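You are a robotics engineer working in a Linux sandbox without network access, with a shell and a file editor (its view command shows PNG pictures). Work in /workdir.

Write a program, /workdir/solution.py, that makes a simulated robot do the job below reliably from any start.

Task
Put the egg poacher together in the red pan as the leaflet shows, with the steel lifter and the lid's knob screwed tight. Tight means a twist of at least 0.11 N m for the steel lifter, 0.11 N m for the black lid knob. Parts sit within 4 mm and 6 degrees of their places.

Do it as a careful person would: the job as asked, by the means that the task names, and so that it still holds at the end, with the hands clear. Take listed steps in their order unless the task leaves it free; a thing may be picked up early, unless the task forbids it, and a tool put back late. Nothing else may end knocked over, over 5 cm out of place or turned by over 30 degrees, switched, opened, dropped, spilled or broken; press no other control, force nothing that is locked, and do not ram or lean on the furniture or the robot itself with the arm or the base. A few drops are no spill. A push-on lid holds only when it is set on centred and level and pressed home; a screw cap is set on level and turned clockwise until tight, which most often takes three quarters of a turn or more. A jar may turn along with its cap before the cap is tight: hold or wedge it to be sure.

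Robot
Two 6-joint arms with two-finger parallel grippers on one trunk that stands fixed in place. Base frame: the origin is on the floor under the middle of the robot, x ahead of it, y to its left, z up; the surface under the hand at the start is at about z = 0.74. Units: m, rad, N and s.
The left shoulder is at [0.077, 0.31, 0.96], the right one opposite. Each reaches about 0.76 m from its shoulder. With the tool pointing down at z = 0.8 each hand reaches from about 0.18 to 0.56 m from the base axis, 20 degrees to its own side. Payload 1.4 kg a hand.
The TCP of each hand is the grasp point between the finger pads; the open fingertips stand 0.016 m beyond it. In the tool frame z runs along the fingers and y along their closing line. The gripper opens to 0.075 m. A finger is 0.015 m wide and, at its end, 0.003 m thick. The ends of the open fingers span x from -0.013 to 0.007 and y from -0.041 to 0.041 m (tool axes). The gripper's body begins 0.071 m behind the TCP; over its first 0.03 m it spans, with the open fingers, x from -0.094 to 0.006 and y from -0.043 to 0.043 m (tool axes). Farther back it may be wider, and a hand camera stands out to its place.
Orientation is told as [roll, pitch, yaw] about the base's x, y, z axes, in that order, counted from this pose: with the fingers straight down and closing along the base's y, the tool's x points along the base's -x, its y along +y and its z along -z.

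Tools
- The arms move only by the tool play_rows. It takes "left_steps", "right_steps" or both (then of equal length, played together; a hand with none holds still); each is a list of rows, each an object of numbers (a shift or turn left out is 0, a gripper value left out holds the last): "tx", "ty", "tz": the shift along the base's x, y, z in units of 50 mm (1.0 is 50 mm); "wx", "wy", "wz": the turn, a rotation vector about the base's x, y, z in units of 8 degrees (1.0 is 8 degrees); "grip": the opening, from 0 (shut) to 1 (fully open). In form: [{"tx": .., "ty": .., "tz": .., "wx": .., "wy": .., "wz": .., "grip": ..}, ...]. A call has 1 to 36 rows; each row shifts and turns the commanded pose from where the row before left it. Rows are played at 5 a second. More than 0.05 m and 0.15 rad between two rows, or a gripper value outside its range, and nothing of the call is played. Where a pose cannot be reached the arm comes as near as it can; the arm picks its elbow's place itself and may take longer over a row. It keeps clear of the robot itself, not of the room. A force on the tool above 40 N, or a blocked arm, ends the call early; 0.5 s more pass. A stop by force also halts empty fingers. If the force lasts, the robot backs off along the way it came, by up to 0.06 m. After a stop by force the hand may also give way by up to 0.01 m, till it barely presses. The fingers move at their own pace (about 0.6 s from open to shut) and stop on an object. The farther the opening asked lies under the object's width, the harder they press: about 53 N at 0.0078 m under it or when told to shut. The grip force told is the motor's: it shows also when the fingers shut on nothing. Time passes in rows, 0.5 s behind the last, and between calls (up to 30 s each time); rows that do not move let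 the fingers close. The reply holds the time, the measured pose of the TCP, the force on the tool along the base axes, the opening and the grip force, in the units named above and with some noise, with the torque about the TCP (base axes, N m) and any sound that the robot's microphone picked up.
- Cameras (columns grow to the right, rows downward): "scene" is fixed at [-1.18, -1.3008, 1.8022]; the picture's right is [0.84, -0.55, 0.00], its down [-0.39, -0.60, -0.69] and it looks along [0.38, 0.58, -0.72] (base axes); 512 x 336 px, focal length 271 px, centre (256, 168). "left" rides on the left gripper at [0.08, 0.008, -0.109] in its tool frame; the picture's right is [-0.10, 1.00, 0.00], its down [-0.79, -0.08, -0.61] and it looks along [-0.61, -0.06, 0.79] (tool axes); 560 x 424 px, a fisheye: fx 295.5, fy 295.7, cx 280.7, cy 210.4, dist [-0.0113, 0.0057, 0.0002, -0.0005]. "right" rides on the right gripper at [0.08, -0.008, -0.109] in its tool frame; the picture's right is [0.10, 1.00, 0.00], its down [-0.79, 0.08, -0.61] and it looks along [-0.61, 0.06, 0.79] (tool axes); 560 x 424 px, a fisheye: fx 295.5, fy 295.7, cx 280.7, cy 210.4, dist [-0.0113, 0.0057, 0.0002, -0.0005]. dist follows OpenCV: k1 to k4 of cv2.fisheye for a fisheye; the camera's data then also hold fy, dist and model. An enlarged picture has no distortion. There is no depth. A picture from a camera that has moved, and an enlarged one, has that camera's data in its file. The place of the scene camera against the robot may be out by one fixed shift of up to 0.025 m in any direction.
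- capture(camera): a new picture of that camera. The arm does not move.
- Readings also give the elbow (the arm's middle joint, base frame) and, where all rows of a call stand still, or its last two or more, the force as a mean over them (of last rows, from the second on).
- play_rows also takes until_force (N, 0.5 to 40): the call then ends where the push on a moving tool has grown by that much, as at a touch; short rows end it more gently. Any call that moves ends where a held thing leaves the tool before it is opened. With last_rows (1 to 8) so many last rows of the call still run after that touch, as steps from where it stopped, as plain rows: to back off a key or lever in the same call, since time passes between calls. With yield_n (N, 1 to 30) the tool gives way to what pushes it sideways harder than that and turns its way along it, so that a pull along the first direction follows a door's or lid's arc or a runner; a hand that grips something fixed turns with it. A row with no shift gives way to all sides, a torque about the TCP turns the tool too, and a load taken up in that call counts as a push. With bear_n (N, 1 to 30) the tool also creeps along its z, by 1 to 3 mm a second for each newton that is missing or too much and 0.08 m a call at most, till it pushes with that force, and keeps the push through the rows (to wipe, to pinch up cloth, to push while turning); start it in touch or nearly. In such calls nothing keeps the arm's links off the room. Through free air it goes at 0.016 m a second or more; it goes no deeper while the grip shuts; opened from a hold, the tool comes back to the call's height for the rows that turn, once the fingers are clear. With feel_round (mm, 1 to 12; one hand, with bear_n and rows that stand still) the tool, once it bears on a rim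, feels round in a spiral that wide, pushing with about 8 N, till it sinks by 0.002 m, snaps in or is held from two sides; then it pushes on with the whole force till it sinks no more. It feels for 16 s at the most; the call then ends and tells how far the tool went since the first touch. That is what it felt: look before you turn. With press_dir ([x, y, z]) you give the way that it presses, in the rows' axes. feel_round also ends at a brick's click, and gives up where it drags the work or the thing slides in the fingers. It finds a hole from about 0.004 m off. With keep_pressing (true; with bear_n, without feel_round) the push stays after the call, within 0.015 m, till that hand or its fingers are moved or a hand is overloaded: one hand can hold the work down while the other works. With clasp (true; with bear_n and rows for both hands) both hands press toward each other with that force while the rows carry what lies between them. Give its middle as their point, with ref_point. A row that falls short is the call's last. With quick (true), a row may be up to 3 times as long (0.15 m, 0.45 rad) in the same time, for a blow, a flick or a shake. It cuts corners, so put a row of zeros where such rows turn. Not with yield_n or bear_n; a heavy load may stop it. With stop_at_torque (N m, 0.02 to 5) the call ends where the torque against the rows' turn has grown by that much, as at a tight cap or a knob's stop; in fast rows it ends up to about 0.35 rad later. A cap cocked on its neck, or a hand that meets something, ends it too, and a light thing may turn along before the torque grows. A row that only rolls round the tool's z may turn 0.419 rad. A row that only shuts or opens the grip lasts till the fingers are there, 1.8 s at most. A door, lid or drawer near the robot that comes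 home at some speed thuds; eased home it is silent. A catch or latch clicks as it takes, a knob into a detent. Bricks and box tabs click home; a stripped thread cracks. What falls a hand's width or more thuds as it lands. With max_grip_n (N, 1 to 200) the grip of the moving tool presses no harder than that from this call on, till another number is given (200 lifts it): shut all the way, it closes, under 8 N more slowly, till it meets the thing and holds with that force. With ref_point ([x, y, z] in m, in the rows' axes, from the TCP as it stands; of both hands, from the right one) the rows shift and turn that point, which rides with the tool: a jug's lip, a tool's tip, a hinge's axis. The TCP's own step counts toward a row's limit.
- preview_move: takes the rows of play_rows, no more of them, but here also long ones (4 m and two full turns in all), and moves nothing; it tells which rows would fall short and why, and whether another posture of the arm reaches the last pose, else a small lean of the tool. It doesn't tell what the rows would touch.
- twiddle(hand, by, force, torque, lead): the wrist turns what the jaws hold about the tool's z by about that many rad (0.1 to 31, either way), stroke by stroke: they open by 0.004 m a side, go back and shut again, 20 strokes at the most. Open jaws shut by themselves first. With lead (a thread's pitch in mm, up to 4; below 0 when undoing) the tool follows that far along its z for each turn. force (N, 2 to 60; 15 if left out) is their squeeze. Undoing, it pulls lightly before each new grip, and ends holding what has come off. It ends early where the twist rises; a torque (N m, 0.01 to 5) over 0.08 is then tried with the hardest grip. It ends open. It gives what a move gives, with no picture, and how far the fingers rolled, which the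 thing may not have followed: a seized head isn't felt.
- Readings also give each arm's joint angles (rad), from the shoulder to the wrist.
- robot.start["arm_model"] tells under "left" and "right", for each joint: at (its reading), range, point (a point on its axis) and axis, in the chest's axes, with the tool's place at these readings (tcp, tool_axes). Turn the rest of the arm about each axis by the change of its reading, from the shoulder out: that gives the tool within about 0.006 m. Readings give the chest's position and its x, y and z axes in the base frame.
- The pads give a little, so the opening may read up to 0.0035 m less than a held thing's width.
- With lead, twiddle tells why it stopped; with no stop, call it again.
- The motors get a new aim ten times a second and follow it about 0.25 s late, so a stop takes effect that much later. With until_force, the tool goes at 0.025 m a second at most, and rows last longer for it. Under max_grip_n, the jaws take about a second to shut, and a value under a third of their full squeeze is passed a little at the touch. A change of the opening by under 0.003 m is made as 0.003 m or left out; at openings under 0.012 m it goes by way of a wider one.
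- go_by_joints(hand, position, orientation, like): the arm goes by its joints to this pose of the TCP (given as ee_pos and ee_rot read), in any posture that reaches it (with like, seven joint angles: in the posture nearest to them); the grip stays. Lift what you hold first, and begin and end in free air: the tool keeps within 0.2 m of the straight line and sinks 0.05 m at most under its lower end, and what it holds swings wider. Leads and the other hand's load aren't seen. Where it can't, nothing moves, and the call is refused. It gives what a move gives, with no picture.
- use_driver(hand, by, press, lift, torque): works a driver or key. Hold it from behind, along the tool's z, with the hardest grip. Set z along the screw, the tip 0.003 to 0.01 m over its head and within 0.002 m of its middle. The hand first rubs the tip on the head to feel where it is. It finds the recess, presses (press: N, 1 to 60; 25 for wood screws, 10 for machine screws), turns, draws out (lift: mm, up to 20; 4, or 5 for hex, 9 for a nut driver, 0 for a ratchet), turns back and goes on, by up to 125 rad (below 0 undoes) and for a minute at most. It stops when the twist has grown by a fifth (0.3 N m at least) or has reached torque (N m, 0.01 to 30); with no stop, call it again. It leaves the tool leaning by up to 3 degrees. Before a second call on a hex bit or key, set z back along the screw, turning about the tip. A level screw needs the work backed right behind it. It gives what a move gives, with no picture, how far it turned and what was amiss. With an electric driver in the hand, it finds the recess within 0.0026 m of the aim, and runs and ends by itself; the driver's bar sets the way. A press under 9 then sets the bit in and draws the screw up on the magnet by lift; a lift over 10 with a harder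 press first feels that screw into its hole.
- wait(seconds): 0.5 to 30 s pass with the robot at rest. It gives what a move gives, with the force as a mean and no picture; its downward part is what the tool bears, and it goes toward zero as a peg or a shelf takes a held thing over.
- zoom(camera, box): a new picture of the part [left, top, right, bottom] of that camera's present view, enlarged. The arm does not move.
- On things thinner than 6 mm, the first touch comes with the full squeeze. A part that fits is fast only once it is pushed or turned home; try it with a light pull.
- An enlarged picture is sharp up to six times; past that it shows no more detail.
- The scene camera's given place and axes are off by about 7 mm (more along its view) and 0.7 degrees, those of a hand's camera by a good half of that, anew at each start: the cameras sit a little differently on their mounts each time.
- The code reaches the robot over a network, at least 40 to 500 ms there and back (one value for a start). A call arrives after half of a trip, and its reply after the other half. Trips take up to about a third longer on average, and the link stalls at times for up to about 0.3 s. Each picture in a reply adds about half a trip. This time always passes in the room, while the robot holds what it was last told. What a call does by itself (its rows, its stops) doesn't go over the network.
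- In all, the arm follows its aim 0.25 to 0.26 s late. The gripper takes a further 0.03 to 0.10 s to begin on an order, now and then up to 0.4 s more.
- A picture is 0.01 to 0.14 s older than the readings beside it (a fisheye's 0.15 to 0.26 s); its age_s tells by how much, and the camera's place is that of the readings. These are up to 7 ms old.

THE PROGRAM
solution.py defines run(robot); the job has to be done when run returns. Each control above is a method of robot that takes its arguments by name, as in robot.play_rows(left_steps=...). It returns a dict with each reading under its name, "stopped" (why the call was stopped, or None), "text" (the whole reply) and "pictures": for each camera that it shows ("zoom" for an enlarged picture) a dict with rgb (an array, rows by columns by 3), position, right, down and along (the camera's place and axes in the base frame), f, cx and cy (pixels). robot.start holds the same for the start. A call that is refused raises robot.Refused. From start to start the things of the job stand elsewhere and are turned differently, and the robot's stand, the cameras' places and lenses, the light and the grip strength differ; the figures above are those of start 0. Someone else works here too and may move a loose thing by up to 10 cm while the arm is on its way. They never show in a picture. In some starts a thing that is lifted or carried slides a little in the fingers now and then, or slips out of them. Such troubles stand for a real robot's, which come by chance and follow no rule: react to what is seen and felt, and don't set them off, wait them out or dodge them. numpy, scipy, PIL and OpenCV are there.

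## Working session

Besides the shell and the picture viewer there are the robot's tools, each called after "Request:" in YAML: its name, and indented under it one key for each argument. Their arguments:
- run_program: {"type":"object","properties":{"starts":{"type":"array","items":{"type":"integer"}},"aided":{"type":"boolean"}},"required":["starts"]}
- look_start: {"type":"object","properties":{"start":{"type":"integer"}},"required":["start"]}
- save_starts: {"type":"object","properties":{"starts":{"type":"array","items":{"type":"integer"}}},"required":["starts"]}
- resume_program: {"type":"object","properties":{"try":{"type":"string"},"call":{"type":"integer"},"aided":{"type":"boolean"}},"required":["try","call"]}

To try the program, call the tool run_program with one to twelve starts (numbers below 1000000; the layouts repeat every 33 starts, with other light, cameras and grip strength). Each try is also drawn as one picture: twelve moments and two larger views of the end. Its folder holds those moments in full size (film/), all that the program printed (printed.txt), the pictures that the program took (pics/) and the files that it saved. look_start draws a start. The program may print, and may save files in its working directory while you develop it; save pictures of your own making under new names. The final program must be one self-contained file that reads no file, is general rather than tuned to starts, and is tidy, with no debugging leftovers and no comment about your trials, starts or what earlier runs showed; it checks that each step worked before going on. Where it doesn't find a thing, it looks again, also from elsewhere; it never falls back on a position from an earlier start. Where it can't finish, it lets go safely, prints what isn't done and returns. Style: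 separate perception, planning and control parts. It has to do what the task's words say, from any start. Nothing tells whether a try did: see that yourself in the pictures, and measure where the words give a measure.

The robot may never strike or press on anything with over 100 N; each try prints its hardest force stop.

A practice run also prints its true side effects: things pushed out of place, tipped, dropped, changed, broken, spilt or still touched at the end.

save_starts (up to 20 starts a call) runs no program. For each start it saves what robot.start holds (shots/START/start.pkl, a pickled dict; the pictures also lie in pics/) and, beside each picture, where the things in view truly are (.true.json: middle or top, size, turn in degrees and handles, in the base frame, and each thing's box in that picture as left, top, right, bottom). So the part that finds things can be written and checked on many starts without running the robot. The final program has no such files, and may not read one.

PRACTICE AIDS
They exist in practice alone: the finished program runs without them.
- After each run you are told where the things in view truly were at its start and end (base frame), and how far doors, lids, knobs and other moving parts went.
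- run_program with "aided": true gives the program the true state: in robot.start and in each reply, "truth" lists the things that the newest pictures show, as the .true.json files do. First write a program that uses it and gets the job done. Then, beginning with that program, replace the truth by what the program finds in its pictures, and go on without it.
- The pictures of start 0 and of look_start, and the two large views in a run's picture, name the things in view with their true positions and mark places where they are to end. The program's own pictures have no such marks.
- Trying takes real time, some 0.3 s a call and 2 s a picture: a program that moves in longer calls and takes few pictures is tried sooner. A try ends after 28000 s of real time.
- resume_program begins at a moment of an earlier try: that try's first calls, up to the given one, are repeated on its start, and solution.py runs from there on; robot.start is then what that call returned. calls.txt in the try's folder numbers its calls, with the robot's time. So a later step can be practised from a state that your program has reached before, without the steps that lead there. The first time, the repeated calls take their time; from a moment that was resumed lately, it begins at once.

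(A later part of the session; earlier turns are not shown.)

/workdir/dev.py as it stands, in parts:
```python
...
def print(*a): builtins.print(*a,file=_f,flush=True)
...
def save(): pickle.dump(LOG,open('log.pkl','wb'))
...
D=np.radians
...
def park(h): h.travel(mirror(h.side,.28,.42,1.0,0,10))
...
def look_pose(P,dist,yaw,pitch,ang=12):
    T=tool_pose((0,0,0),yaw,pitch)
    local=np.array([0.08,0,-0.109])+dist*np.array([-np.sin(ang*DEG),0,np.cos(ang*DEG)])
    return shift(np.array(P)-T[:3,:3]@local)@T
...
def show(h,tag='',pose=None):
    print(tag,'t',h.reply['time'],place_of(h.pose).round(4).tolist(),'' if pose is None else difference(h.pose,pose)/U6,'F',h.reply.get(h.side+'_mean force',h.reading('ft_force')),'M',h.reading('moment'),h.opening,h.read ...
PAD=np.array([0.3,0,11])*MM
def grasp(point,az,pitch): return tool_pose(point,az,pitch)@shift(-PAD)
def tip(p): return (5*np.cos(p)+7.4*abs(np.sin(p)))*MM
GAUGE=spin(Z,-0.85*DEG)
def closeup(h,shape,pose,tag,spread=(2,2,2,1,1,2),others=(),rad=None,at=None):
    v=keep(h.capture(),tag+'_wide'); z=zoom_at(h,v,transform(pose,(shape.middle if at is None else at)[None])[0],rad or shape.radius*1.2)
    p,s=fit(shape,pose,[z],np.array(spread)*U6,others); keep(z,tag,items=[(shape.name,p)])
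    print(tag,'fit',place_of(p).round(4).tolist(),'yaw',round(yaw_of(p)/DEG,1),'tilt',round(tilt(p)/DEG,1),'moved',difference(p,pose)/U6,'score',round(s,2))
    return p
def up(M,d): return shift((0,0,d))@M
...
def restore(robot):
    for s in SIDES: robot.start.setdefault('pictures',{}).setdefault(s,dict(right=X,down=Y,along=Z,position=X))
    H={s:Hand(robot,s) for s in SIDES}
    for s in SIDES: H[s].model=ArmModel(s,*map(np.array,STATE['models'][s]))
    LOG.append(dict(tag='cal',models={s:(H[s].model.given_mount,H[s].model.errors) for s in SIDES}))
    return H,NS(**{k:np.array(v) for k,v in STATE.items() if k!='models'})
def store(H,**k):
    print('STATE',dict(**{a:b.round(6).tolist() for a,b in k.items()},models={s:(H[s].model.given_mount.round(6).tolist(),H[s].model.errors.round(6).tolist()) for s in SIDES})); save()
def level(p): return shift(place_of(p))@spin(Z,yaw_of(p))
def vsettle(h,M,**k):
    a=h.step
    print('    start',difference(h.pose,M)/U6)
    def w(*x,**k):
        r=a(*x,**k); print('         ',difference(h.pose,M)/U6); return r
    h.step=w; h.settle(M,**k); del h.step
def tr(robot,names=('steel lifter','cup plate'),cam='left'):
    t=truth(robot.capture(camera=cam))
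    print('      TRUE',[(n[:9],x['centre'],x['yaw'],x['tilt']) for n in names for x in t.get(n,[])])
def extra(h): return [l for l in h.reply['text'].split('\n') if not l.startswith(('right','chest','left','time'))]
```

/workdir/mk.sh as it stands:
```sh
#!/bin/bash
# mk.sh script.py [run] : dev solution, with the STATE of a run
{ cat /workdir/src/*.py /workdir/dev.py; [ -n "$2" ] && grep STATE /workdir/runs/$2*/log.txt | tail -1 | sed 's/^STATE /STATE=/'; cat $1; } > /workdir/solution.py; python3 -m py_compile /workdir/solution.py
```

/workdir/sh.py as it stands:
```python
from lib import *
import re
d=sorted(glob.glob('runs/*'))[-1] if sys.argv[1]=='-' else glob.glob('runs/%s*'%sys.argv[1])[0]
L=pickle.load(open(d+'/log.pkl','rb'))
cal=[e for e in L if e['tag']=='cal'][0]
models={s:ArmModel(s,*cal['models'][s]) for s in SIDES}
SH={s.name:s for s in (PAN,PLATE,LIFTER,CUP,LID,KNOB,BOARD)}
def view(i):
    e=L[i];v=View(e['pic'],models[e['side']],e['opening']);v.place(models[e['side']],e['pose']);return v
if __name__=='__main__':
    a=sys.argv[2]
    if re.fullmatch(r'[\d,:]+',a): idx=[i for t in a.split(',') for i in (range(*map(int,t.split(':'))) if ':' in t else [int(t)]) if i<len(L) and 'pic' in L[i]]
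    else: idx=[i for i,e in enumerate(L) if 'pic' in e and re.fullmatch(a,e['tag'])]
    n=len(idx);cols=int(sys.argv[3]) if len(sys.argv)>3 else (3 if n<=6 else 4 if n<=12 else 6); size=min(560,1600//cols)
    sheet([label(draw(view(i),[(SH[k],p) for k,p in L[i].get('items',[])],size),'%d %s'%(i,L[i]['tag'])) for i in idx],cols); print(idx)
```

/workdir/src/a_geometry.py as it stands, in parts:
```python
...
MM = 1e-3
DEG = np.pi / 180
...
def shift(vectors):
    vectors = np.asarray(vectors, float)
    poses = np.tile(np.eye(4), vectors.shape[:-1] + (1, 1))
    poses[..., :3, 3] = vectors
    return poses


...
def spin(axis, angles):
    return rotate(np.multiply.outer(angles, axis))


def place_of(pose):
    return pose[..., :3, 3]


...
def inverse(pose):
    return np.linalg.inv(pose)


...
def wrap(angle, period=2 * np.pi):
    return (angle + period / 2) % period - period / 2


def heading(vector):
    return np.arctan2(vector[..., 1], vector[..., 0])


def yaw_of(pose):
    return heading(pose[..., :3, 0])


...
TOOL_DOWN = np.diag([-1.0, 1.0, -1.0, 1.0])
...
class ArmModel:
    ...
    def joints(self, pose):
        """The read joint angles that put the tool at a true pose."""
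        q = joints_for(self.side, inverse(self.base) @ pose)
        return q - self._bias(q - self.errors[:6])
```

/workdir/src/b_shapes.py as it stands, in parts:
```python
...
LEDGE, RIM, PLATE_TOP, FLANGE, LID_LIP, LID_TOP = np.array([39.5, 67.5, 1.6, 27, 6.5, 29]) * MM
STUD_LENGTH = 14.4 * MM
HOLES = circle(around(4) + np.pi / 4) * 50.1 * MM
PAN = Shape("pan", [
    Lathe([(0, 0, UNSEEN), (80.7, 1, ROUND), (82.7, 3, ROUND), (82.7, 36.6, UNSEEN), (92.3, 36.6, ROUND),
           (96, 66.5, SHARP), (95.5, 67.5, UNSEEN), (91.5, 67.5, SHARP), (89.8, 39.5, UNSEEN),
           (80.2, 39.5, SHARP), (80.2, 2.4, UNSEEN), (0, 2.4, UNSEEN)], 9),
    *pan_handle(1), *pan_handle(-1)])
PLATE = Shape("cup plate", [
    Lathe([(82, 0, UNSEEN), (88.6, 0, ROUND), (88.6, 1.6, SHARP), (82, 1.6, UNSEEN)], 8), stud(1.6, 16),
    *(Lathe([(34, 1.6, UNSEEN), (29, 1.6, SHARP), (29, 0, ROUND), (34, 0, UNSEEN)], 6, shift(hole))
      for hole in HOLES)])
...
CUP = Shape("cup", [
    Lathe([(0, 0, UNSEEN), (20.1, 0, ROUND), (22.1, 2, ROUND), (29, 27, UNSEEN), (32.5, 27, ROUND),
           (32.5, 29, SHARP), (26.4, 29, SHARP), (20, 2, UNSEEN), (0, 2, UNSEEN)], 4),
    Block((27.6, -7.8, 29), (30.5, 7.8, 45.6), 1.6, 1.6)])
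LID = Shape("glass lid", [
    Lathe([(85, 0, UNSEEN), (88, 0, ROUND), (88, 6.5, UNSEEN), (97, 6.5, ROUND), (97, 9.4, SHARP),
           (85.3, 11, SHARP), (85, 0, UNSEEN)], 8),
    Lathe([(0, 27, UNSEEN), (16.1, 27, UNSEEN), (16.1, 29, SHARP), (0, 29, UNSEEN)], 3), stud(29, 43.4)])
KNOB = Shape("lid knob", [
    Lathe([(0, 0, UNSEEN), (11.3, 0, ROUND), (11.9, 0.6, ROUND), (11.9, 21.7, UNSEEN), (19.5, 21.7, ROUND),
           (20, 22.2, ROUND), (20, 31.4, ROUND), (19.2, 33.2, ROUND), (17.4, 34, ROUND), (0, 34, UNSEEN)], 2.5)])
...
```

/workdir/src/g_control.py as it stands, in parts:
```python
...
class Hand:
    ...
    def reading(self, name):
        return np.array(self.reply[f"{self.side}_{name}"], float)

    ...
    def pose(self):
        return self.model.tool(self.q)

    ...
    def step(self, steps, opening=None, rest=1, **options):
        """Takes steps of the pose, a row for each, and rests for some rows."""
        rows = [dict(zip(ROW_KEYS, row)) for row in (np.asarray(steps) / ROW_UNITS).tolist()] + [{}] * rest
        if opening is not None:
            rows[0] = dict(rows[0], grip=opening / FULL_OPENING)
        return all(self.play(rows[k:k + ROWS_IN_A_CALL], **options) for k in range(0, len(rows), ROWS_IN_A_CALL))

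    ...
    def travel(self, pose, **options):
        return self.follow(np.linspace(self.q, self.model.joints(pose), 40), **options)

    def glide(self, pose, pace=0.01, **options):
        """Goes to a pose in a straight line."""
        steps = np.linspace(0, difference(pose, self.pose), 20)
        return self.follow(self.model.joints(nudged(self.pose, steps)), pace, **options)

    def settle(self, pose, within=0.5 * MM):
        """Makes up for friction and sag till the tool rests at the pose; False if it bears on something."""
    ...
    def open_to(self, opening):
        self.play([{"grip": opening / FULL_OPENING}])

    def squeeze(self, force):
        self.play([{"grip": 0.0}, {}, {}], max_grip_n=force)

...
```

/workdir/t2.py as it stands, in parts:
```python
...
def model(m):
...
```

```bash
cd /workdir; cat $(ls -d runs/* | tail -1)/log.txt | cut -c1-300
```

```text
  end t 208.2 [0.4817, 0.0842, 0.8226] [ 0.62 -0.43 -2.35  0.57 -0.32  6.07] F [-2.21, 2.09, 7.0] M [-0.11  0.21  0.01] 0.0227 31.9 None
      []
      TRUE [('steel lif', [0.485, 0.089, 0.805], 23.0, 0), ('cup plate', [0.485, 0.089, 0.788], -91.0, 0)]
grip t 220.8 [0.4796, 0.081, 0.8255] [ 0.32  0.42  0.94  0.09 -0.02  0.19] F [-0.03, 0.15, 0.03] M [ 0.   -0.03 -0.01] 0.0227 26.2 None
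  end t 226.1 [0.4824, 0.0843, 0.8238] [ 1.3  -0.34 -0.85  1.31 -0.98  1.05] F [-1.89, 1.42, 8.75] M [-0.04  0.24  0.01] 0.0227 26.3 None
      []
grip t 236.6 [0.4784, 0.0807, 0.825] [-0.87  0.15  0.76  0.09 -0.02  0.02] F [1.23, -0.74, 0.34] M [-0.06 -0.01  0.  ] 0.0227 25.6 None
  end t 241.8 [0.4822, 0.0842, 0.823] [ 1.11 -0.43 -1.32  1.52 -0.85  1.31] F [-2.73, 1.45, 8.15] M [-0.08  0.1   0.03] 0.0227 26.6 None
      []
grip t 251.4 [0.4792, 0.0808, 0.8249] [-0.08  0.23  0.99 -0.   -0.08  0.22] F [0.35, -0.12, -0.04] M [ 0.   -0.04  0.  ] 0.0227 25.9 None
  end t 256.6 [0.4826, 0.0836, 0.8226] [ 1.5  -1.04 -1.39  1.57 -0.84  1.42] F [-2.57, 1.59, 7.75] M [-0.05  0.1  -0.01] 0.0227 26.1 None
      []
      TRUE [('steel lif', [0.485, 0.089, 0.804], 26.0, 0), ('cup plate', [0.485, 0.089, 0.788], -93.0, 0)]
grip t 266.2 [0.48, 0.0805, 0.8277] [ 0.77 -0.09  4.04 -0.02 -0.52  0.04] F [-0.03, -0.01, 0.14] M [ 0.05 -0.01 -0.02] 0.0224 25.7 None
  end t 271.4 [0.483, 0.0836, 0.8257] [ 1.83 -0.99  2.12  1.81 -0.43  1.03] F [-4.61, 2.01, 7.87] M [-0.02 -0.02 -0.01] 0.0224 25.9 None
      []
grip t 283.8 [0.4779, 0.0812, 0.8216] [-1.36  0.58 -1.65  0.03 -0.13  0.22] F [-0.24, 0.16, -0.02] M [-0.04 -0.03 -0.01] 0.0227 26.1 None
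  end t 289.0 [0.4828, 0.0845, 0.8197] [ 1.64 -0.13 -3.61  1.76 -0.93  1.05] F [-1.61, 0.98, 8.86] M [-0.07  0.16  0.01] 0.0227 26.2 None
      []
grip t 299.9 [0.4796, 0.0811, 0.8246] [0.35 0.51 1.59 0.31 0.14 0.09] F [-0.45, 0.17, 0.07] M [ 0.02 -0.02 -0.02] 0.0224 26.2 None
  end t 305.1 [0.483, 0.0842, 0.8222] [ 1.83 -0.46 -0.79  1.65 -0.94  0.76] F [-2.63, 1.41, 8.38] M [-0.05  0.08  0.06] 0.0227 26.6 None
      []
      TRUE [('steel lif', [0.485, 0.089, 0.803], 30.0, 0), ('cup plate', [0.485, 0.089, 0.788], -95.0, 0)]
grip t 316.1 [0.4796, 0.0805, 0.8248] [ 0.31 -0.07  2.21 -0.05 -0.11  0.09] F [0.63, -0.13, -0.06] M [-0.02  0.03  0.  ] 0.0224 31.5 None
  end t 321.2 [0.4828, 0.0843, 0.8229] [ 1.72 -0.35  0.24  1.58 -0.9   1.09] F [-2.84, 1.38, 7.7] M [-0.09  0.02  0.04] 0.0224 30.8 None
      []
grip t 330.9 [0.4794, 0.0808, 0.8257] [ 0.19  0.23  3.44 -0.19 -0.28 -0.08] F [0.27, -0.17, -0.01] M [ 0.02 -0.02  0.  ] 0.0224 25.4 None
  end t 336.1 [0.483, 0.0846, 0.8237] [ 1.86  0.02  1.35  1.76 -0.43  0.92] F [-3.08, 1.55, 8.3] M [-0.02  0.02  0.  ] 0.0224 26.2 None
      []
grip t 348.0 [0.4793, 0.0813, 0.8218] [ 0.01  0.66 -0.13 -0.32 -0.31  0.29] F [-0.1, 0.18, 0.22] M [-0.01  0.   -0.01] 0.0227 25.6 None
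  end t 353.2 [0.4827, 0.085, 0.8199] [ 1.59  0.35 -2.03  1.86 -0.31  1.06] F [-3.47, 1.74, 7.73] M [-0.08 -0.05  0.02] 0.0227 26.2 None
      []
      TRUE [('steel lif', [0.485, 0.088, 0.802], 34.0, 0), ('cup plate', [0.485, 0.088, 0.788], -97.0, 0)]
grip t 365.0 [0.4798, 0.0808, 0.822] [ 0.51  0.25  0.31 -0.13 -0.38  0.32] F [0.1, -0.08, -0.05] M [-0.03 -0.01  0.02] 0.0227 26.1 None
  end t 370.1 [0.4831, 0.0852, 0.8202] [ 1.98  0.54 -1.49  1.76 -0.43  1.03] F [-3.19, 1.46, 7.68] M [-0.05 -0.1   0.  ] 0.0227 25.9 None
      []
grip t 384.7 [0.4798, 0.0804, 0.8191] [ 0.51 -0.23 -2.26 -0.12 -0.38  0.04] F [-0.13, 0.09, 0.6] M [-0.03  0.02  0.03] 0.0227 26.3 None
  end t 389.9 [0.4827, 0.0846, 0.8172] [ 1.54 -0.01 -4.13  1.56 -1.12  1.04] F [-2.3, 1.36, 7.92] M [-0.11  0.    0.02] 0.0227 25.5 None
      []
grip t 402.1 [0.479, 0.0807, 0.8212] [-0.27  0.06  0.25 -0.07  0.01  0.11] F [0.25, -0.34, -0.09] M [-0.02 -0.01  0.01] 0.0227 25.8 None
  end t 407.3 [0.4829, 0.0835, 0.8191] [ 1.73 -1.14 -1.84  1.39 -0.69  0.69] F [-2.78, 1.41, 7.5] M [-0.07  0.    0.  ] 0.0227 26.1 None
      []
      TRUE [('steel lif', [0.485, 0.088, 0.801], 38.0, 0), ('cup plate', [0.485, 0.088, 0.788], -98.0, 0)]
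grip t 418.1 [0.4794, 0.0805, 0.822] [ 0.19 -0.14  1.3  -0.21 -0.45  0.12] F [0.72, -0.37, 0.05] M [-0.01 -0.08 -0.01] 0.0227 26.0 None
  end t 423.3 [0.4834, 0.0843, 0.8201] [ 2.27 -0.36 -0.58  2.07 -0.62  1.09] F [-2.91, 1.82, 8.01] M [-0.08  0.05  0.03] 0.0227 26.4 None
      []
grip t 434.8 [0.4782, 0.0811, 0.8216] [-1.08  0.48  1.29 -0.42  0.04 -0.08] F [-0.01, -0.01, 0.08] M [ 0.01 -0.05 -0.01] 0.0227 25.3 None
  end t 440.0 [0.4828, 0.0854, 0.8199] [ 1.63  0.83 -0.45  2.44 -0.36  0.63] F [-2.72, 1.52, 8.09] M [-0.1   0.14  0.  ] 0.0227 26.1 None
      []
grip t 454.8 [0.4794, 0.0811, 0.8201] [ 0.13  0.46  0.06 -0.04 -0.32  0.24] F [-0.36, -0.18, 0.13] M [ 0.05  0.04 -0.01] 0.0227 26.4 None
  end t 460.0 [0.4834, 0.0855, 0.8182] [ 2.27  0.86 -1.8   1.93 -0.91  1.16] F [-2.52, 1.16, 8.29] M [-0.05 -0.03  0.01] 0.0227 26.7 None
      []
      TRUE [('steel lif', [0.486, 0.089, 0.8], 42.0, 0), ('cup plate', [0.486, 0.089, 0.788], -100.0, 0)]
grip t 474.9 [0.4796, 0.0799, 0.8216] [ 0.32 -0.66  1.95 -0.4   0.27  0.13] F [0.13, 0.0, 0.45] M [ 0.    0.05 -0.01] 0.0224 26.3 None
  end t 480.1 [0.4829, 0.0846, 0.8203] [ 1.78 -0.06  0.62  2.29 -0.6   1.15] F [-3.39, 1.55, 7.95] M [-0.11  0.07  0.02] 0.0227 26.1 None
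      []
grip t 490.9 [0.4795, 0.0808, 0.8212] [ 0.22  0.15  1.83  0.03 -0.41  0.35] F [0.28, -0.37, -0.08] M [-0.02 -0.08  0.  ] 0.0224 26.1 None
  end t 496.1 [0.4836, 0.0836, 0.8191] [ 2.45 -1.06 -0.28  1.6  -0.56  0.94] F [-3.4, 1.87, 7.24] M [-0.03 -0.06  0.05] 0.0224 26.0 None
      []
grip t 506.9 [0.4788, 0.081, 0.8187] [-0.46  0.38 -0.26 -0.11 -0.24  0.58] F [0.32, -0.17, -0.17] M [ 0.01 -0.03 -0.03] 0.0227 26.2 None
  end t 512.2 [0.4811, 0.0854, 0.8183] [ 0.    0.79 -0.66  1.49 -0.29 23.13] F [-0.3 -0.4 -0.1] M [-0.03 -0.07  0.  ] 0.0227 26.3 stopped in row 19 (left hand): the torque grew by the amount asked; the commanded pose is now the measured one
      ['stopped in row 19 (left hand): the torque grew by the amount asked; the commanded pose is now the measured one']
      TRUE [('steel lif', [0.485, 0.089, 0.799], 71.0, 0), ('cup plate', [0.485, 0.089, 0.788], -101.0, 0)]
```

```bash
cd /workdir; tail -4 runs/017_start0/calls.txt; cat > e/e9.py <<'EOF'
def run(robot):
    H,S=restore(robot); h=H['left']
    ref=(h.pose[:3,:3]@PAD).tolist()
    h.squeeze(50)
    h.step([[0,0,0,0,0,0]]*3+[[0,0,0,0,0,-5*DEG]]*15,rest=2,ref_point=ref,bear_n=8,press_dir=[0,0,-1]); show(h,'a'); tr(robot)
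    for k in range(25):
        ref=(h.pose[:3,:3]@PAD).tolist()
        h.step([[0,0,0,0,0,-2*DEG]],rest=3,ref_point=ref,bear_n=20,press_dir=[0,0,-1],keep_pressing=True)
        print(k,round(yaw_of(h.pose@TOOL_DOWN)/DEG,1),h.force,h.reading('moment'),extra(h))
        if k%3==2: tr(robot,('steel lifter','cup plate','red poacher pan'))
    save()
EOF
./mk.sh e/e9.py 014
```

```text
296 505.2 s play_rows
297 506.9 s play_rows
298 512.2 s play_rows
299 512.3 s capture
```

Request:
resume_program:
  try: "runs/017_start0"
  call: 297
  aided: true

```text
start 0: the program ran to its end; ended at 549 s after 36 calls; force stops 0; side effects: poach lifter is still touched; picture: runs/018_start0/film.png
truly, at the start (base frame, m): red poacher pan middle [0.484, 0.09, 0.774], turned -90.0 degrees; cup plate middle [0.485, 0.445, 0.767], turned -88.0 degrees; poaching cup middle [0.33, 0.277, 0.773], turned 139.0 degrees; poaching cup middle [0.282, 0.173, 0.763], turned 163.0 degrees; poaching cup middle [0.267, -0.24, 0.767], turned 77.0 degrees; poaching cup middle [0.26, -0.07, 0.763], turned 46.0 degrees; glass lid middle [0.485, -0.251, 0.773], turned -90.0 degrees; steel lifter middle [0.433, 0.306, 0.762], turned 102.0 degrees; black lid knob middle [0.514, -0.095, 0.767], turned 46.0 degrees; cream draining board middle [0.439, -0.205, 0.745], turned -90.0 degrees; grey draining board middle [0.44, 0.395, 0.749], turned -88.0 degrees
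truly, at the end (base frame, m): red poacher pan middle [0.486, 0.089, 0.774], turned -90.0 degrees; cup plate middle [0.488, 0.088, 0.788], turned -103.0 degrees; poaching cup middle [0.33, 0.277, 0.773], turned 139.0 degrees; poaching cup middle [0.282, 0.173, 0.763], turned 163.0 degrees; poaching cup middle [0.267, -0.24, 0.767], turned 77.0 degrees; poaching cup middle [0.26, -0.07, 0.763], turned 46.0 degrees; glass lid middle [0.485, -0.251, 0.773], turned -90.0 degrees; steel lifter middle [0.488, 0.088, 0.799], turned 69.0 degrees; black lid knob middle [0.514, -0.095, 0.767], turned 46.0 degrees; leaflet middle [0.739, 0.111, 0.873], turned -95.0 degrees; cream draining board middle [0.439, -0.205, 0.745], turned -90.0 degrees; grey draining board middle [0.44, 0.395, 0.749], turned -88.0 degrees; napkin middle [0.627, -0.47, 0.763], its own corners [[0.633, -0.485, 0.741], [0.69, -0.551, 0.745], [0.702, -0.479, 0.771], [0.507, -0.383, 0.743]], 23% lying open
```

```bash
cd /workdir; cat $(ls -d runs/* | tail -1)/log.txt | cut -c1-300
```

```text
a t 512.7 [0.4806, 0.0839, 0.8169]  F [-2.54, 1.52, 7.64] M [-0.07  0.08  0.04] 0.0224 51.5 None
      TRUE [('steel lif', [0.487, 0.089, 0.799], 91.0, 0), ('cup plate', [0.487, 0.089, 0.788], -103.0, 0)]
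0 -40.4 [-3.5  2.1 15.6] [-0.15  0.21  0.06] []
1 -42.1 [-4.   2.1 17.6] [-0.07  0.11  0.06] []
2 -43.9 [-5.3  2.5 16.4] [-0.12  0.02  0.07] []
      TRUE [('steel lif', [0.487, 0.089, 0.799], 86.0, 0), ('cup plate', [0.487, 0.089, 0.788], -103.0, 0), ('red poach', [0.485, 0.089, 0.774], -90.0, 0)]
3 -46.1 [-4.6  3.4 19.9] [-0.09  0.08  0.11] []
4 -47.8 [-5.2  3.9 19.8] [-0.08  0.06  0.09] []
5 -49.7 [-5.3  2.7 19.2] [-0.13  0.05  0.09] []
      TRUE [('steel lif', [0.487, 0.088, 0.799], 81.0, 0), ('cup plate', [0.487, 0.088, 0.788], -103.0, 0), ('red poach', [0.485, 0.089, 0.774], -90.0, 0)]
6 -51.5 [-5.8  3.3 19.6] [-0.12  0.12  0.13] []
7 -53.5 [-4.   2.8 20.2] [-0.12  0.28  0.1 ] []
8 -55.1 [-6.9  3.5 19.4] [-0.15  0.11  0.11] []
      TRUE [('steel lif', [0.487, 0.088, 0.799], 76.0, 0), ('cup plate', [0.487, 0.088, 0.788], -103.0, 0), ('red poach', [0.485, 0.089, 0.774], -90.0, 0)]
9 -56.9 [-5.3  3.7 19.6] [-0.19  0.23  0.12] []
10 -58.9 [-5.2  3.5 20. ] [-0.21  0.24  0.14] []
11 -61.3 [-5.5  3.  20.1] [-0.19  0.21  0.11] []
      TRUE [('steel lif', [0.487, 0.088, 0.799], 70.0, 0), ('cup plate', [0.487, 0.088, 0.788], -103.0, 0), ('red poach', [0.486, 0.089, 0.774], -90.0, 0)]
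12 -62.9 [-5.6  3.4 20.5] [-0.24  0.31  0.1 ] []
13 -64.8 [-4.1  2.5 20.9] [-0.09  0.23  0.13] []
14 -66.3 [-5.5  3.5 21.1] [-0.17  0.22  0.23] []
      TRUE [('steel lif', [0.487, 0.088, 0.799], 69.0, 0), ('cup plate', [0.487, 0.088, 0.788], -103.0, 0), ('red poach', [0.486, 0.089, 0.774], -90.0, 0)]
15 -68.1 [-4.9  2.7 22.6] [-0.12  0.27  0.26] []
16 -69.5 [-4.6  3.2 21.8] [-0.16  0.3   0.3 ] []
17 -71.4 [-5.1  2.8 20.4] [-0.18  0.2   0.36] []
      TRUE [('steel lif', [0.487, 0.088, 0.799], 69.0, 0), ('cup plate', [0.487, 0.088, 0.788], -103.0, 0), ('red poach', [0.486, 0.089, 0.774], -90.0, 0)]
18 -74.0 [-4.7  2.9 19.4] [-0.09  0.19  0.31] []
19 -75.8 [-3.3  2.3 20.5] [-0.08  0.21  0.32] []
20 -78.2 [-6.   2.8 20.2] [-0.1   0.17  0.21] []
      TRUE [('steel lif', [0.488, 0.088, 0.799], 69.0, 0), ('cup plate', [0.488, 0.088, 0.788], -103.0, 0), ('red poach', [0.486, 0.089, 0.774], -90.0, 0)]
21 -80.2 [-5.1  2.9 19.9] [-0.1   0.18  0.22] []
22 -82.0 [-5.   3.3 20.3] [-0.11  0.15  0.21] []
23 -84.4 [-3.7  1.6 20.2] [-0.1   0.35  0.25] []
      TRUE [('steel lif', [0.488, 0.088, 0.799], 69.0, 0), ('cup plate', [0.488, 0.088, 0.788], -103.0, 0), ('red poach', [0.486, 0.089, 0.774], -90.0, 0)]
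24 -86.0 [-4.9  2.8 19.9] [-0.1   0.31  0.27] []
```

```bash
cd /workdir; cat > e/e10.py <<'EOF'
def move_cup(robot,h,cup,goal,g,opening,force,release,drop,others):
    T=cup@g
    h.travel(up(T,0.12),opening=opening); cup=closeup(h,CUP,cup,'cup',(4,4,2,2,2,5)); T=cup@g
    h.travel(up(T,0.03)); cup=closeup(h,CUP,cup,'cup'); T=cup@g
    h.glide(up(T,0.003)); h.settle(T); show(h,'ready',T); h.squeeze(force); show(h,'squeezed',T); held=inverse(h.pose)@cup
    h.glide(up(T,0.1),pace=0.02); held=inverse(h.pose)@closeup(h,CUP,h.pose@held,'held')
    T=goal@inverse(held); print('q',h.model.joints(T))
    h.travel(up(T,0.07)); h.travel(up(T,0.035)); held=inverse(h.pose)@closeup(h,CUP,h.pose@held,'held',rad=0.05); T=goal@inverse(held)
    h.settle(up(T,0.03)); h.glide(up(T,drop+0.002),pace=0.005); h.settle(up(T,drop)); show(h,'placed',T)
    h.open_to(release); show(h,'opened',T); h.glide(up(T,0.08)); p=closeup(h,CUP,goal,'seated',others=others); tr(robot,('poaching cup','cup plate'),h.side)
def run(robot):
    H,S=restore(robot); h=H['left']; r=H['right']
    plate=S.plate; P=D(15); a0=D(-25)
    def T(az): return grasp(place_of(plate)+[0,0,0.0016+0.025],a0+az,P)
    h.open_to(0.036); h.glide(up(T(0),0.05)); pan=closeup(h,PAN,S.pan,'pan'); plate=closeup(h,PLATE,plate@spin(Z,D(-11)),'plate',others=[NS(shape=PAN,pose=pan)],rad=0.09)
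    turn=(yaw_of(plate)-yaw_of(pan))%(np.pi/2)
    h.travel(up(T(turn/2),0.03)); h.glide(T(turn/2)); h.settle(T(turn/2)); h.squeeze(30)
    ref=(h.pose[:3,:3]@PAD).tolist(); h.step([[0,0,0,0,0,-turn/12]]*12,rest=2,ref_point=ref); show(h,'turned'); h.open_to(0.036); h.glide(up(T(-turn/2),0.07))
    plate=closeup(h,PLATE,plate@spin(Z,-turn),'plate',others=[NS(shape=PAN,pose=pan)],rad=0.09); tr(robot)
    def goal(a):
        k=np.argmin(abs(wrap(heading(HOLES)+yaw_of(plate)-a)))
        return level(plate)@shift(HOLES[k]+[0,0,PLATE_TOP-FLANGE])@spin(Z,heading(HOLES[k]))
    oth=[NS(shape=PAN,pose=pan)]
    c1=GAUGE@shift((0.33,0.277,0.75))@spin(Z,D(139)); c2=GAUGE@shift((0.282,0.173,0.74))@spin(Z,D(163)); c4=GAUGE@shift((0.26,-0.07,0.74))@spin(Z,D(46))
    move_cup(robot,h,c1,goal(D(135)),grasp((0.029,0,0.038),np.pi,D(10)),0.03,20,0.024,0.0,oth)
    move_cup(robot,h,c2,goal(D(225)),grasp((0,0,0.028),D(140),D(5)),0.075,10,0.072,0.0055,oth)
    h.travel(up(h.pose,0.05)); park(h)
    move_cup(robot,r,c4,goal(D(45)),grasp((0.029,0,0.038),D(0),D(25)),0.03,20,0.024,0.0,oth)
    store(H,pan=pan,plate=plate)
EOF
./mk.sh e/e10.py 014
```

```text
(no output)
```

Request:
resume_program:
  try: "runs/017_start0"
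  call: 299
  aided: true

```text
start 0: the program ran to its end; ended at 648 s after 120 calls; force stops 0; side effects: none; picture: runs/019_start0/film.png
truly, at the start (base frame, m): red poacher pan middle [0.484, 0.09, 0.774], turned -90.0 degrees; cup plate middle [0.485, 0.445, 0.767], turned -88.0 degrees; poaching cup middle [0.33, 0.277, 0.773], turned 139.0 degrees; poaching cup middle [0.282, 0.173, 0.763], turned 163.0 degrees; poaching cup middle [0.267, -0.24, 0.767], turned 77.0 degrees; poaching cup middle [0.26, -0.07, 0.763], turned 46.0 degrees; glass lid middle [0.485, -0.251, 0.773], turned -90.0 degrees; steel lifter middle [0.433, 0.306, 0.762], turned 102.0 degrees; black lid knob middle [0.514, -0.095, 0.767], turned 46.0 degrees; cream draining board middle [0.439, -0.205, 0.745], turned -90.0 degrees; grey draining board middle [0.44, 0.395, 0.749], turned -88.0 degrees
truly, at the end (base frame, m): red poacher pan middle [0.485, 0.089, 0.774], turned -90.0 degrees; cup plate middle [0.485, 0.088, 0.788], turned -180.0 degrees; poaching cup middle [0.449, 0.123, 0.778], turned 135.0 degrees; poaching cup middle [0.45, 0.051, 0.778], turned -134.0 degrees; poaching cup middle [0.45, 0.122, 0.797], turned -72.0 degrees; glass lid middle [0.485, -0.251, 0.773], turned -90.0 degrees; steel lifter middle [0.485, 0.088, 0.799], turned -8.0 degrees; black lid knob middle [0.514, -0.095, 0.767], turned 46.0 degrees; leaflet middle [0.739, 0.111, 0.873], turned -95.0 degrees; grey draining board middle [0.44, 0.395, 0.749], turned -88.0 degrees; cream draining board middle [0.439, -0.205, 0.745], turned -90.0 degrees
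```

```bash
cd /workdir; cat $(ls -d runs/* | tail -1)/log.txt | cut -c1-330; python3 sh.py - 'plate|held|seated' 4
```

```text
pan fit [0.4825, 0.0829, 0.7401] yaw -1.2 tilt 0.7 moved [ 0.41 -0.7   0.07  0.43  0.32 -0.18] score 0.69
plate fit [0.4834, 0.0826, 0.7805] yaw -12.1 tilt 0.5 moved [ 2.1   0.53  0.08 -0.11 -0.   -0.02] score 0.7
turned t 533.6 [0.483, 0.0834, 0.8185]  F [-1.18, 0.61, -0.19] M [-0.06  0.04  0.03] 0.0227 26.1 None
plate fit [0.4852, 0.0826, 0.7804] yaw -90.2 tilt 0.9 moved [ 1.8  -0.03 -0.11 -0.17 -0.32  1.  ] score 0.67
      TRUE [('steel lif', [0.487, 0.089, 0.799], -8.0, 0), ('cup plate', [0.487, 0.089, 0.788], -179.0, 0)]
cup fit [0.332, 0.2745, 0.7501] yaw 138.1 tilt 0.1 moved [-2.08  2.45  0.06  0.   -0.12 -0.06] score 0.81
cup fit [0.332, 0.274, 0.7494] yaw 138.0 tilt 0.2 moved [ 0.03 -0.5  -0.7  -0.09 -0.04 -0.11] score 0.81
ready t 553.0 [0.3089, 0.2943, 0.7984] [-0.28 -0.29  0.28 -0.    0.15  0.05] F [-0.1 -0.9 -0.9] M [ 0.02 -0.02  0.02] 0.0297 0.0 None
squeezed t 555.4 [0.3071, 0.2951, 0.7988] [-2.08  0.55  0.69  0.09 -0.08  0.04] F [-0.06, -0.04, 0.07] M [ 0.02 -0.02  0.  ] 0.0151 15.6 None
held fit [0.3326, 0.2726, 0.8468] yaw 138.3 tilt 0.6 moved [-0.83 -0.69 -0.19 -0.24 -0.14  0.22] score 0.8
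q [-0.4   0.66  1.65  0.68  0.08  0.34]
held fit [0.4518, 0.1174, 0.7923] yaw 134.9 tilt 0.3 moved [-0.13 -0.04  0.23 -0.1  -0.04  0.02] score 0.85
placed t 566.1 [0.4275, 0.1406, 0.8047] [-0.03 -0.36 -0.04  0.04  0.11  0.19] F [-1.1 -0.2 -0.1] M [-0.03  0.01 -0.01] 0.0151 15.7 None
opened t 567.2 [0.4275, 0.1404, 0.8041] [-0.02 -0.57 -0.65  0.12  0.35  0.17] F [-0.37, 0.31, 0.16] M [ 0.01 -0.02  0.01] 0.0243 0.0 None
seated fit [0.4496, 0.1185, 0.7551] yaw 134.7 tilt 0.2 moved [-0.32  0.38  0.07 -0.07 -0.15 -0.09] score 0.88
      TRUE [('poaching ', [0.45, 0.125, 0.778], 136.0, 0), ('poaching ', [0.282, 0.173, 0.763], 163.0, 0), ('poaching ', [0.267, -0.24, 0.767], 77.0, 17), ('poaching ', [0.26, -0.07, 0.763], 46.0, 0), ('cup plate', [0.486, 0.089, 0.788], -179.0, 0)]
cup fit [0.2819, 0.1694, 0.7394] yaw 162.6 tilt 0.1 moved [-2.67  0.58 -0.58 -0.06 -0.04  0.49] score 0.81
cup fit [0.282, 0.1692, 0.739] yaw 159.8 tilt 0.2 moved [ 0.1  -0.21 -0.41 -0.1  -0.07 -2.84] score 0.78
ready t 582.8 [0.2815, 0.1695, 0.7781] [-0.02 -0.32  0.09 -0.    0.06 -0.32] F [-0.5  1.   0. ] M [-0.02 -0.04  0.01] 0.0751 0.1 None
squeezed t 585.0 [0.2827, 0.1682, 0.7789] [ 1.14 -1.64  0.89 -0.1   0.   -0.2 ] F [0.16, 0.09, 0.19] M [ 0.   -0.02 -0.02] 0.0629 9.4 None
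held fit [0.2812, 0.1695, 0.8339] yaw 159.5 tilt 1.1 moved [ 1.   -1.77 -2.08 -0.78 -0.78 -0.27] score 0.66
q [-0.51  0.99  1.07  1.02 -0.01 -0.64]
held fit [0.4499, 0.0474, 0.7926] yaw -132.3 tilt 0.5 moved [-0.74  0.03  0.13  0.06 -0.26  2.7 ] score 0.77
placed t 606.1 [0.4493, 0.048, 0.8062] [-1.42  0.37  9.38  0.05  0.67 -0.12] F [-3.4  1.4  6.1] M [ 0.19 -0.21  0.18] 0.0626 10.4 None
opened t 607.5 [0.4486, 0.0484, 0.8071] [-2.11  0.77 10.28  0.16  0.67 -0.12] F [0.03, 0.05, 0.07] M [-0.01 -0.01 -0.01] 0.0718 0.1 None
seated fit [0.449, 0.047, 0.7554] yaw -135.8 tilt 0.4 moved [-0.72 -0.23  0.43 -0.34 -0.12 -0.58] score 0.83
      TRUE [('poaching ', [0.451, 0.125, 0.778], 135.0, 0), ('poaching ', [0.451, 0.053, 0.778], -135.0, 0), ('poaching ', [0.267, -0.24, 0.767], 77.0, 17), ('poaching ', [0.26, -0.07, 0.763], 46.0, 0), ('cup plate', [0.487, 0.089, 0.788], -180.0, 0)]
cup fit [0.2537, -0.0705, 0.7391] yaw 44.7 tilt 0.1 moved [-5.24  3.31 -0.94  0.08  0.   -0.44] score 0.88
cup fit [0.2539, -0.0707, 0.7388] yaw 44.8 tilt 0.2 moved [ 0.19 -0.19 -0.26 -0.23  0.16  0.05] score 0.85
ready t 624.6 [0.2713, -0.053, 0.7872] [-0.17  0.25  0.38 -0.12  0.31 -0.11] F [ 0.4 -0.5 -0.4] M [0.04 0.03 0.  ] 0.0302 0.0 None
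squeezed t 626.8 [0.2711, -0.0529, 0.7867] [-0.45  0.34 -0.14 -0.07  0.2  -0.08] F [-0.21, 0.09, 0.54] M [-0.02  0.03 -0.04] 0.0151 15.9 None
held fit [0.253, -0.072, 0.8368] yaw 45.0 tilt 0.4 moved [-0.56 -0.21  0.1   0.02  0.11  0.13] score 0.83
q [ 0.75  1.43  0.24  1.   -0.05 -0.1 ]
held fit [0.4771, 0.0843, 0.8115] yaw 44.8 tilt 2.2 moved [ 1.52  2.98  0.77  0.04 -0.05 -0.17] score 0.23
placed t 644.3 [0.5061, 0.1095, 0.8339] [-30.7  -23.35  31.7    3.94  -2.93   0.12] F [-1.5  0.3  6.1] M [-0.12  0.16  0.01] 0.014 16.0 None
opened t 645.3 [0.4997, 0.099, 0.8114] [-37.07 -33.79   9.16   0.94  -0.71  -0.27] F [-0.1, 0.37, 1.64] M [-0.01 -0.02 -0.01] 0.024 0.1 None
seated fit [0.5241, 0.1165, 0.7554] yaw 44.7 tilt 0.6 moved [ 3.27 -1.37  0.34 -0.1  -0.59 -0.12] score 0.18
      TRUE [('poaching ', [0.449, 0.123, 0.778], 135.0, 0), ('poaching ', [0.45, 0.051, 0.778], -134.0, 0), ('poaching ', [0.45, 0.122, 0.797], -72.0, 20), ('cup plate', [0.485, 0.088, 0.788], -180.0, 0)]
STATE {'pan': [[0.999704, 0.020691, 0.012904, 0.48246], [-0.020684, 0.999784, -0.000753, 0.082861], [-0.012916, 0.000484, 0.999916, 0.740095], [0.0, 0.0, 0.0, 1.0]], 'plate': [[-0.003329, 0.999887, -0.014504, 0.485246], [-0.999983, -0.003247, 0.005356, 0.082565], [0.005307, 0.014523, 0.999881, 0.780415], [0.0, 0.0, 0.0, 1.0]], '
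[4, 6, 12, 14, 16, 22, 24, 26, 32, 34, 36]
```

View /workdir/v/a.png

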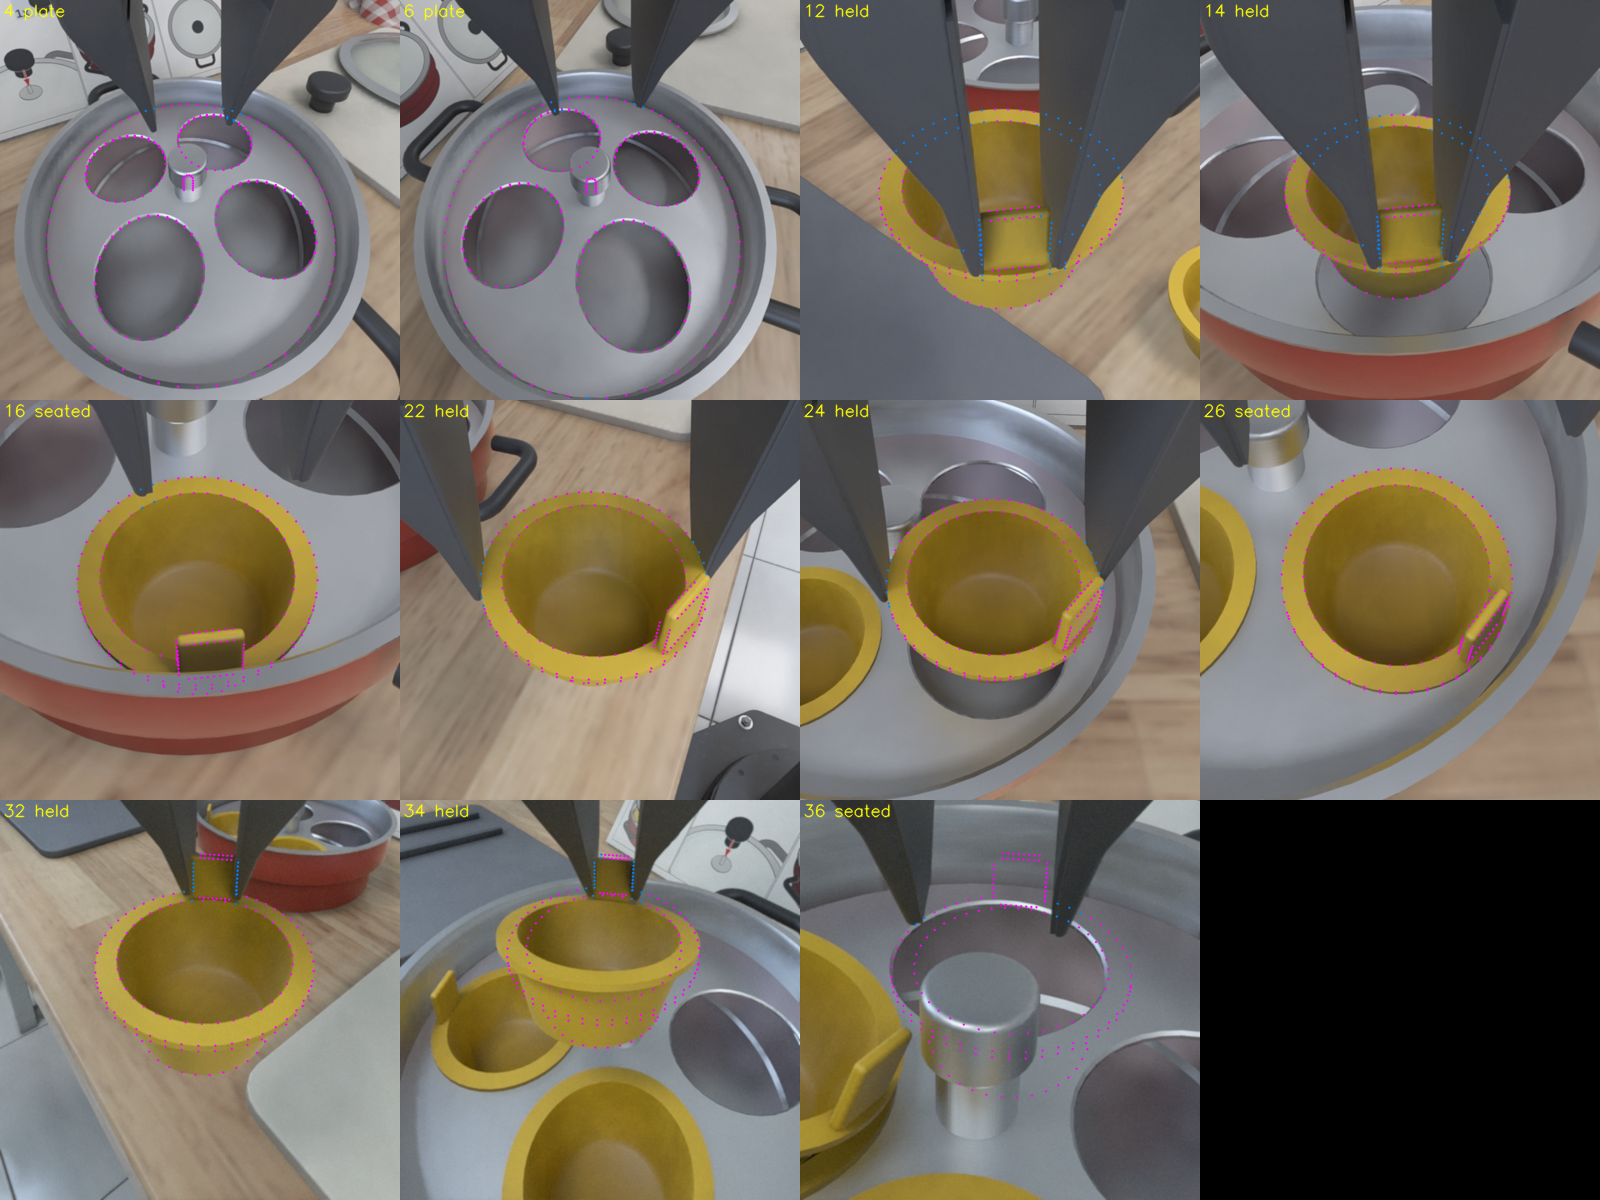

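```bash
cd /workdir; cat > e/e11.py <<'EOF'
def run(robot):
    H,S=restore(robot); h=H['left']; r=H['right']
    h.open_to(0.036); h.glide(up(h.pose,0.07)); pan=closeup(h,PAN,S.pan,'pan'); park(h)
    lid=GAUGE@shift((0.485,-0.251,0.75)); P=D(30)
    r.travel(look_pose(place_of(lid),0.25,D(5),D(20)),opening=0.03); lid=closeup(r,LID,lid,'lid',(5,5,2,1,1,.1))
    def G(lid): return grasp(place_of(lid)+[0,0,LID_TOP+0.002+tip(P)],D(10),P)
    r.travel(up(G(lid),0.03)); lid=closeup(r,LID,lid,'lid',rad=0.03,at=np.array([0,0,0.03])); T=G(lid)
    r.glide(up(T,0.003)); r.settle(T); show(r,'ready',T); r.squeeze(60); show(r,'squeezed',T); held=inverse(r.pose)@lid
    r.glide(up(T,0.03),pace=0.01,rest=3); show(r,'lifted',T); held=inverse(r.pose)@closeup(r,LID,r.pose@held,'held',(2,2,2,3,3,.1)); tr(robot,('glass lid',),'right')
    r.glide(up(T,0.1),pace=0.02); 
    goal=shift(place_of(pan)+[0,0,RIM-LID_LIP])@spin(Z,yaw_of(lid)+D(32)); T=goal@inverse(held); print(r.model.joints(up(T,.03)))
    r.travel(up(T,0.04),pace=0.025); held=inverse(r.pose)@closeup(r,LID,r.pose@held,'held',(2,2,2,3,3,.1));  tr(robot,('glass lid',),'right')
    pan=closeup(r,PAN,pan,'pan',others=[NS(shape=LID,pose=r.pose@held)])
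    goal=shift(place_of(pan)+[0,0,RIM-LID_LIP])@spin(Z,yaw_of(lid)+D(32)); T=goal@inverse(held)
    vsettle(r,up(T,0.012)); r.glide(up(T,-0.004),pace=0.003,rest=3); show(r,'placed',T); r.open_to(0.03); show(r,'opened',T); r.glide(up(T,0.04))
    lid=closeup(r,LID,goal,'lid'); tr(robot,('glass lid','red poacher pan'),'right')
    knob=GAUGE@shift((0.514,-0.095,0.75)); P=D(25)
    def G(k): return grasp(place_of(k)+[0,0,0.027],D(30),P)
    r.travel(up(r.pose,0.03)); r.travel(up(G(knob),0.12),opening=0.06); knob=closeup(r,KNOB,knob,'knob',(5,5,2,1,1,.1))
    r.travel(up(G(knob),0.03)); knob=closeup(r,KNOB,knob,'knob',(2,2,2,1,1,.1)); T=G(knob)
    r.glide(up(T,0.003)); r.settle(T); r.squeeze(30); show(r,'squeezed',T); held=inverse(r.pose)@knob
    r.glide(up(T,0.13),pace=0.02); held=inverse(r.pose)@closeup(r,KNOB,r.pose@held,'held',(2,2,2,2,2,.1))
    def over(d): return shift(place_of(lid)+[0,0,LID_TOP+STUD_LENGTH+d])@spin(Z,yaw_of(knob)+D(12))@inverse(held)
    print(r.model.joints(over(0.02)))
    r.travel(over(0.02)); lid=closeup(r,LID,lid,'lid',(2,2,1,.5,.5,.1),others=[NS(shape=KNOB,pose=r.pose@held)],rad=0.03,at=np.array([0,0,0.045]))
    held=inverse(r.pose)@closeup(r,KNOB,r.pose@held,'held',(2,2,2,2,2,.1),rad=0.035,at=np.zeros(3))
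    vsettle(r,over(0.004),within=0.3*MM)
    for k in range(8):
        r.step([[0,0,-0.002,0,0,0]],rest=2); print('rel',(place_of(r.pose@held)-place_of(lid))/MM-[0,0,29],r.force)
    tr(robot,('glass lid','black lid knob'),'right')
    store(H,pan=pan,lid=lid,held=held)
EOF
./mk.sh e/e11.py 014
```

```text
(no output)
```

Request:
resume_program:
  try: "runs/017_start0"
  call: 299
  aided: true

```text
start 0: the program ran to its end; ended at 590 s after 76 calls; force stops 0; side effects: poach knob is still touched; picture: runs/020_start0/film.png
truly, at the start (base frame, m): red poacher pan middle [0.484, 0.09, 0.774], turned -90.0 degrees; cup plate middle [0.485, 0.445, 0.767], turned -88.0 degrees; poaching cup middle [0.33, 0.277, 0.773], turned 139.0 degrees; poaching cup middle [0.282, 0.173, 0.763], turned 163.0 degrees; poaching cup middle [0.267, -0.24, 0.767], turned 77.0 degrees; poaching cup middle [0.26, -0.07, 0.763], turned 46.0 degrees; glass lid middle [0.485, -0.251, 0.773], turned -90.0 degrees; steel lifter middle [0.433, 0.306, 0.762], turned 102.0 degrees; black lid knob middle [0.514, -0.095, 0.767], turned 46.0 degrees; cream draining board middle [0.439, -0.205, 0.745], turned -90.0 degrees; grey draining board middle [0.44, 0.395, 0.749], turned -88.0 degrees
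truly, at the end (base frame, m): red poacher pan middle [0.485, 0.089, 0.774], turned -90.0 degrees; cup plate middle [0.485, 0.089, 0.788], turned -101.0 degrees; poaching cup middle [0.33, 0.277, 0.773], turned 139.0 degrees; poaching cup middle [0.282, 0.173, 0.763], turned 163.0 degrees; poaching cup middle [0.267, -0.24, 0.767], turned 77.0 degrees; poaching cup middle [0.26, -0.07, 0.763], turned 46.0 degrees; glass lid middle [0.485, 0.089, 0.824], turned -58.0 degrees; steel lifter middle [0.485, 0.089, 0.799], turned 71.0 degrees; black lid knob middle [0.485, 0.089, 0.851], turned 57.0 degrees; leaflet middle [0.739, 0.111, 0.873], turned -95.0 degrees; grey draining board middle [0.44, 0.395, 0.749], turned -88.0 degrees; cream draining board middle [0.439, -0.205, 0.745], turned -90.0 degrees
```

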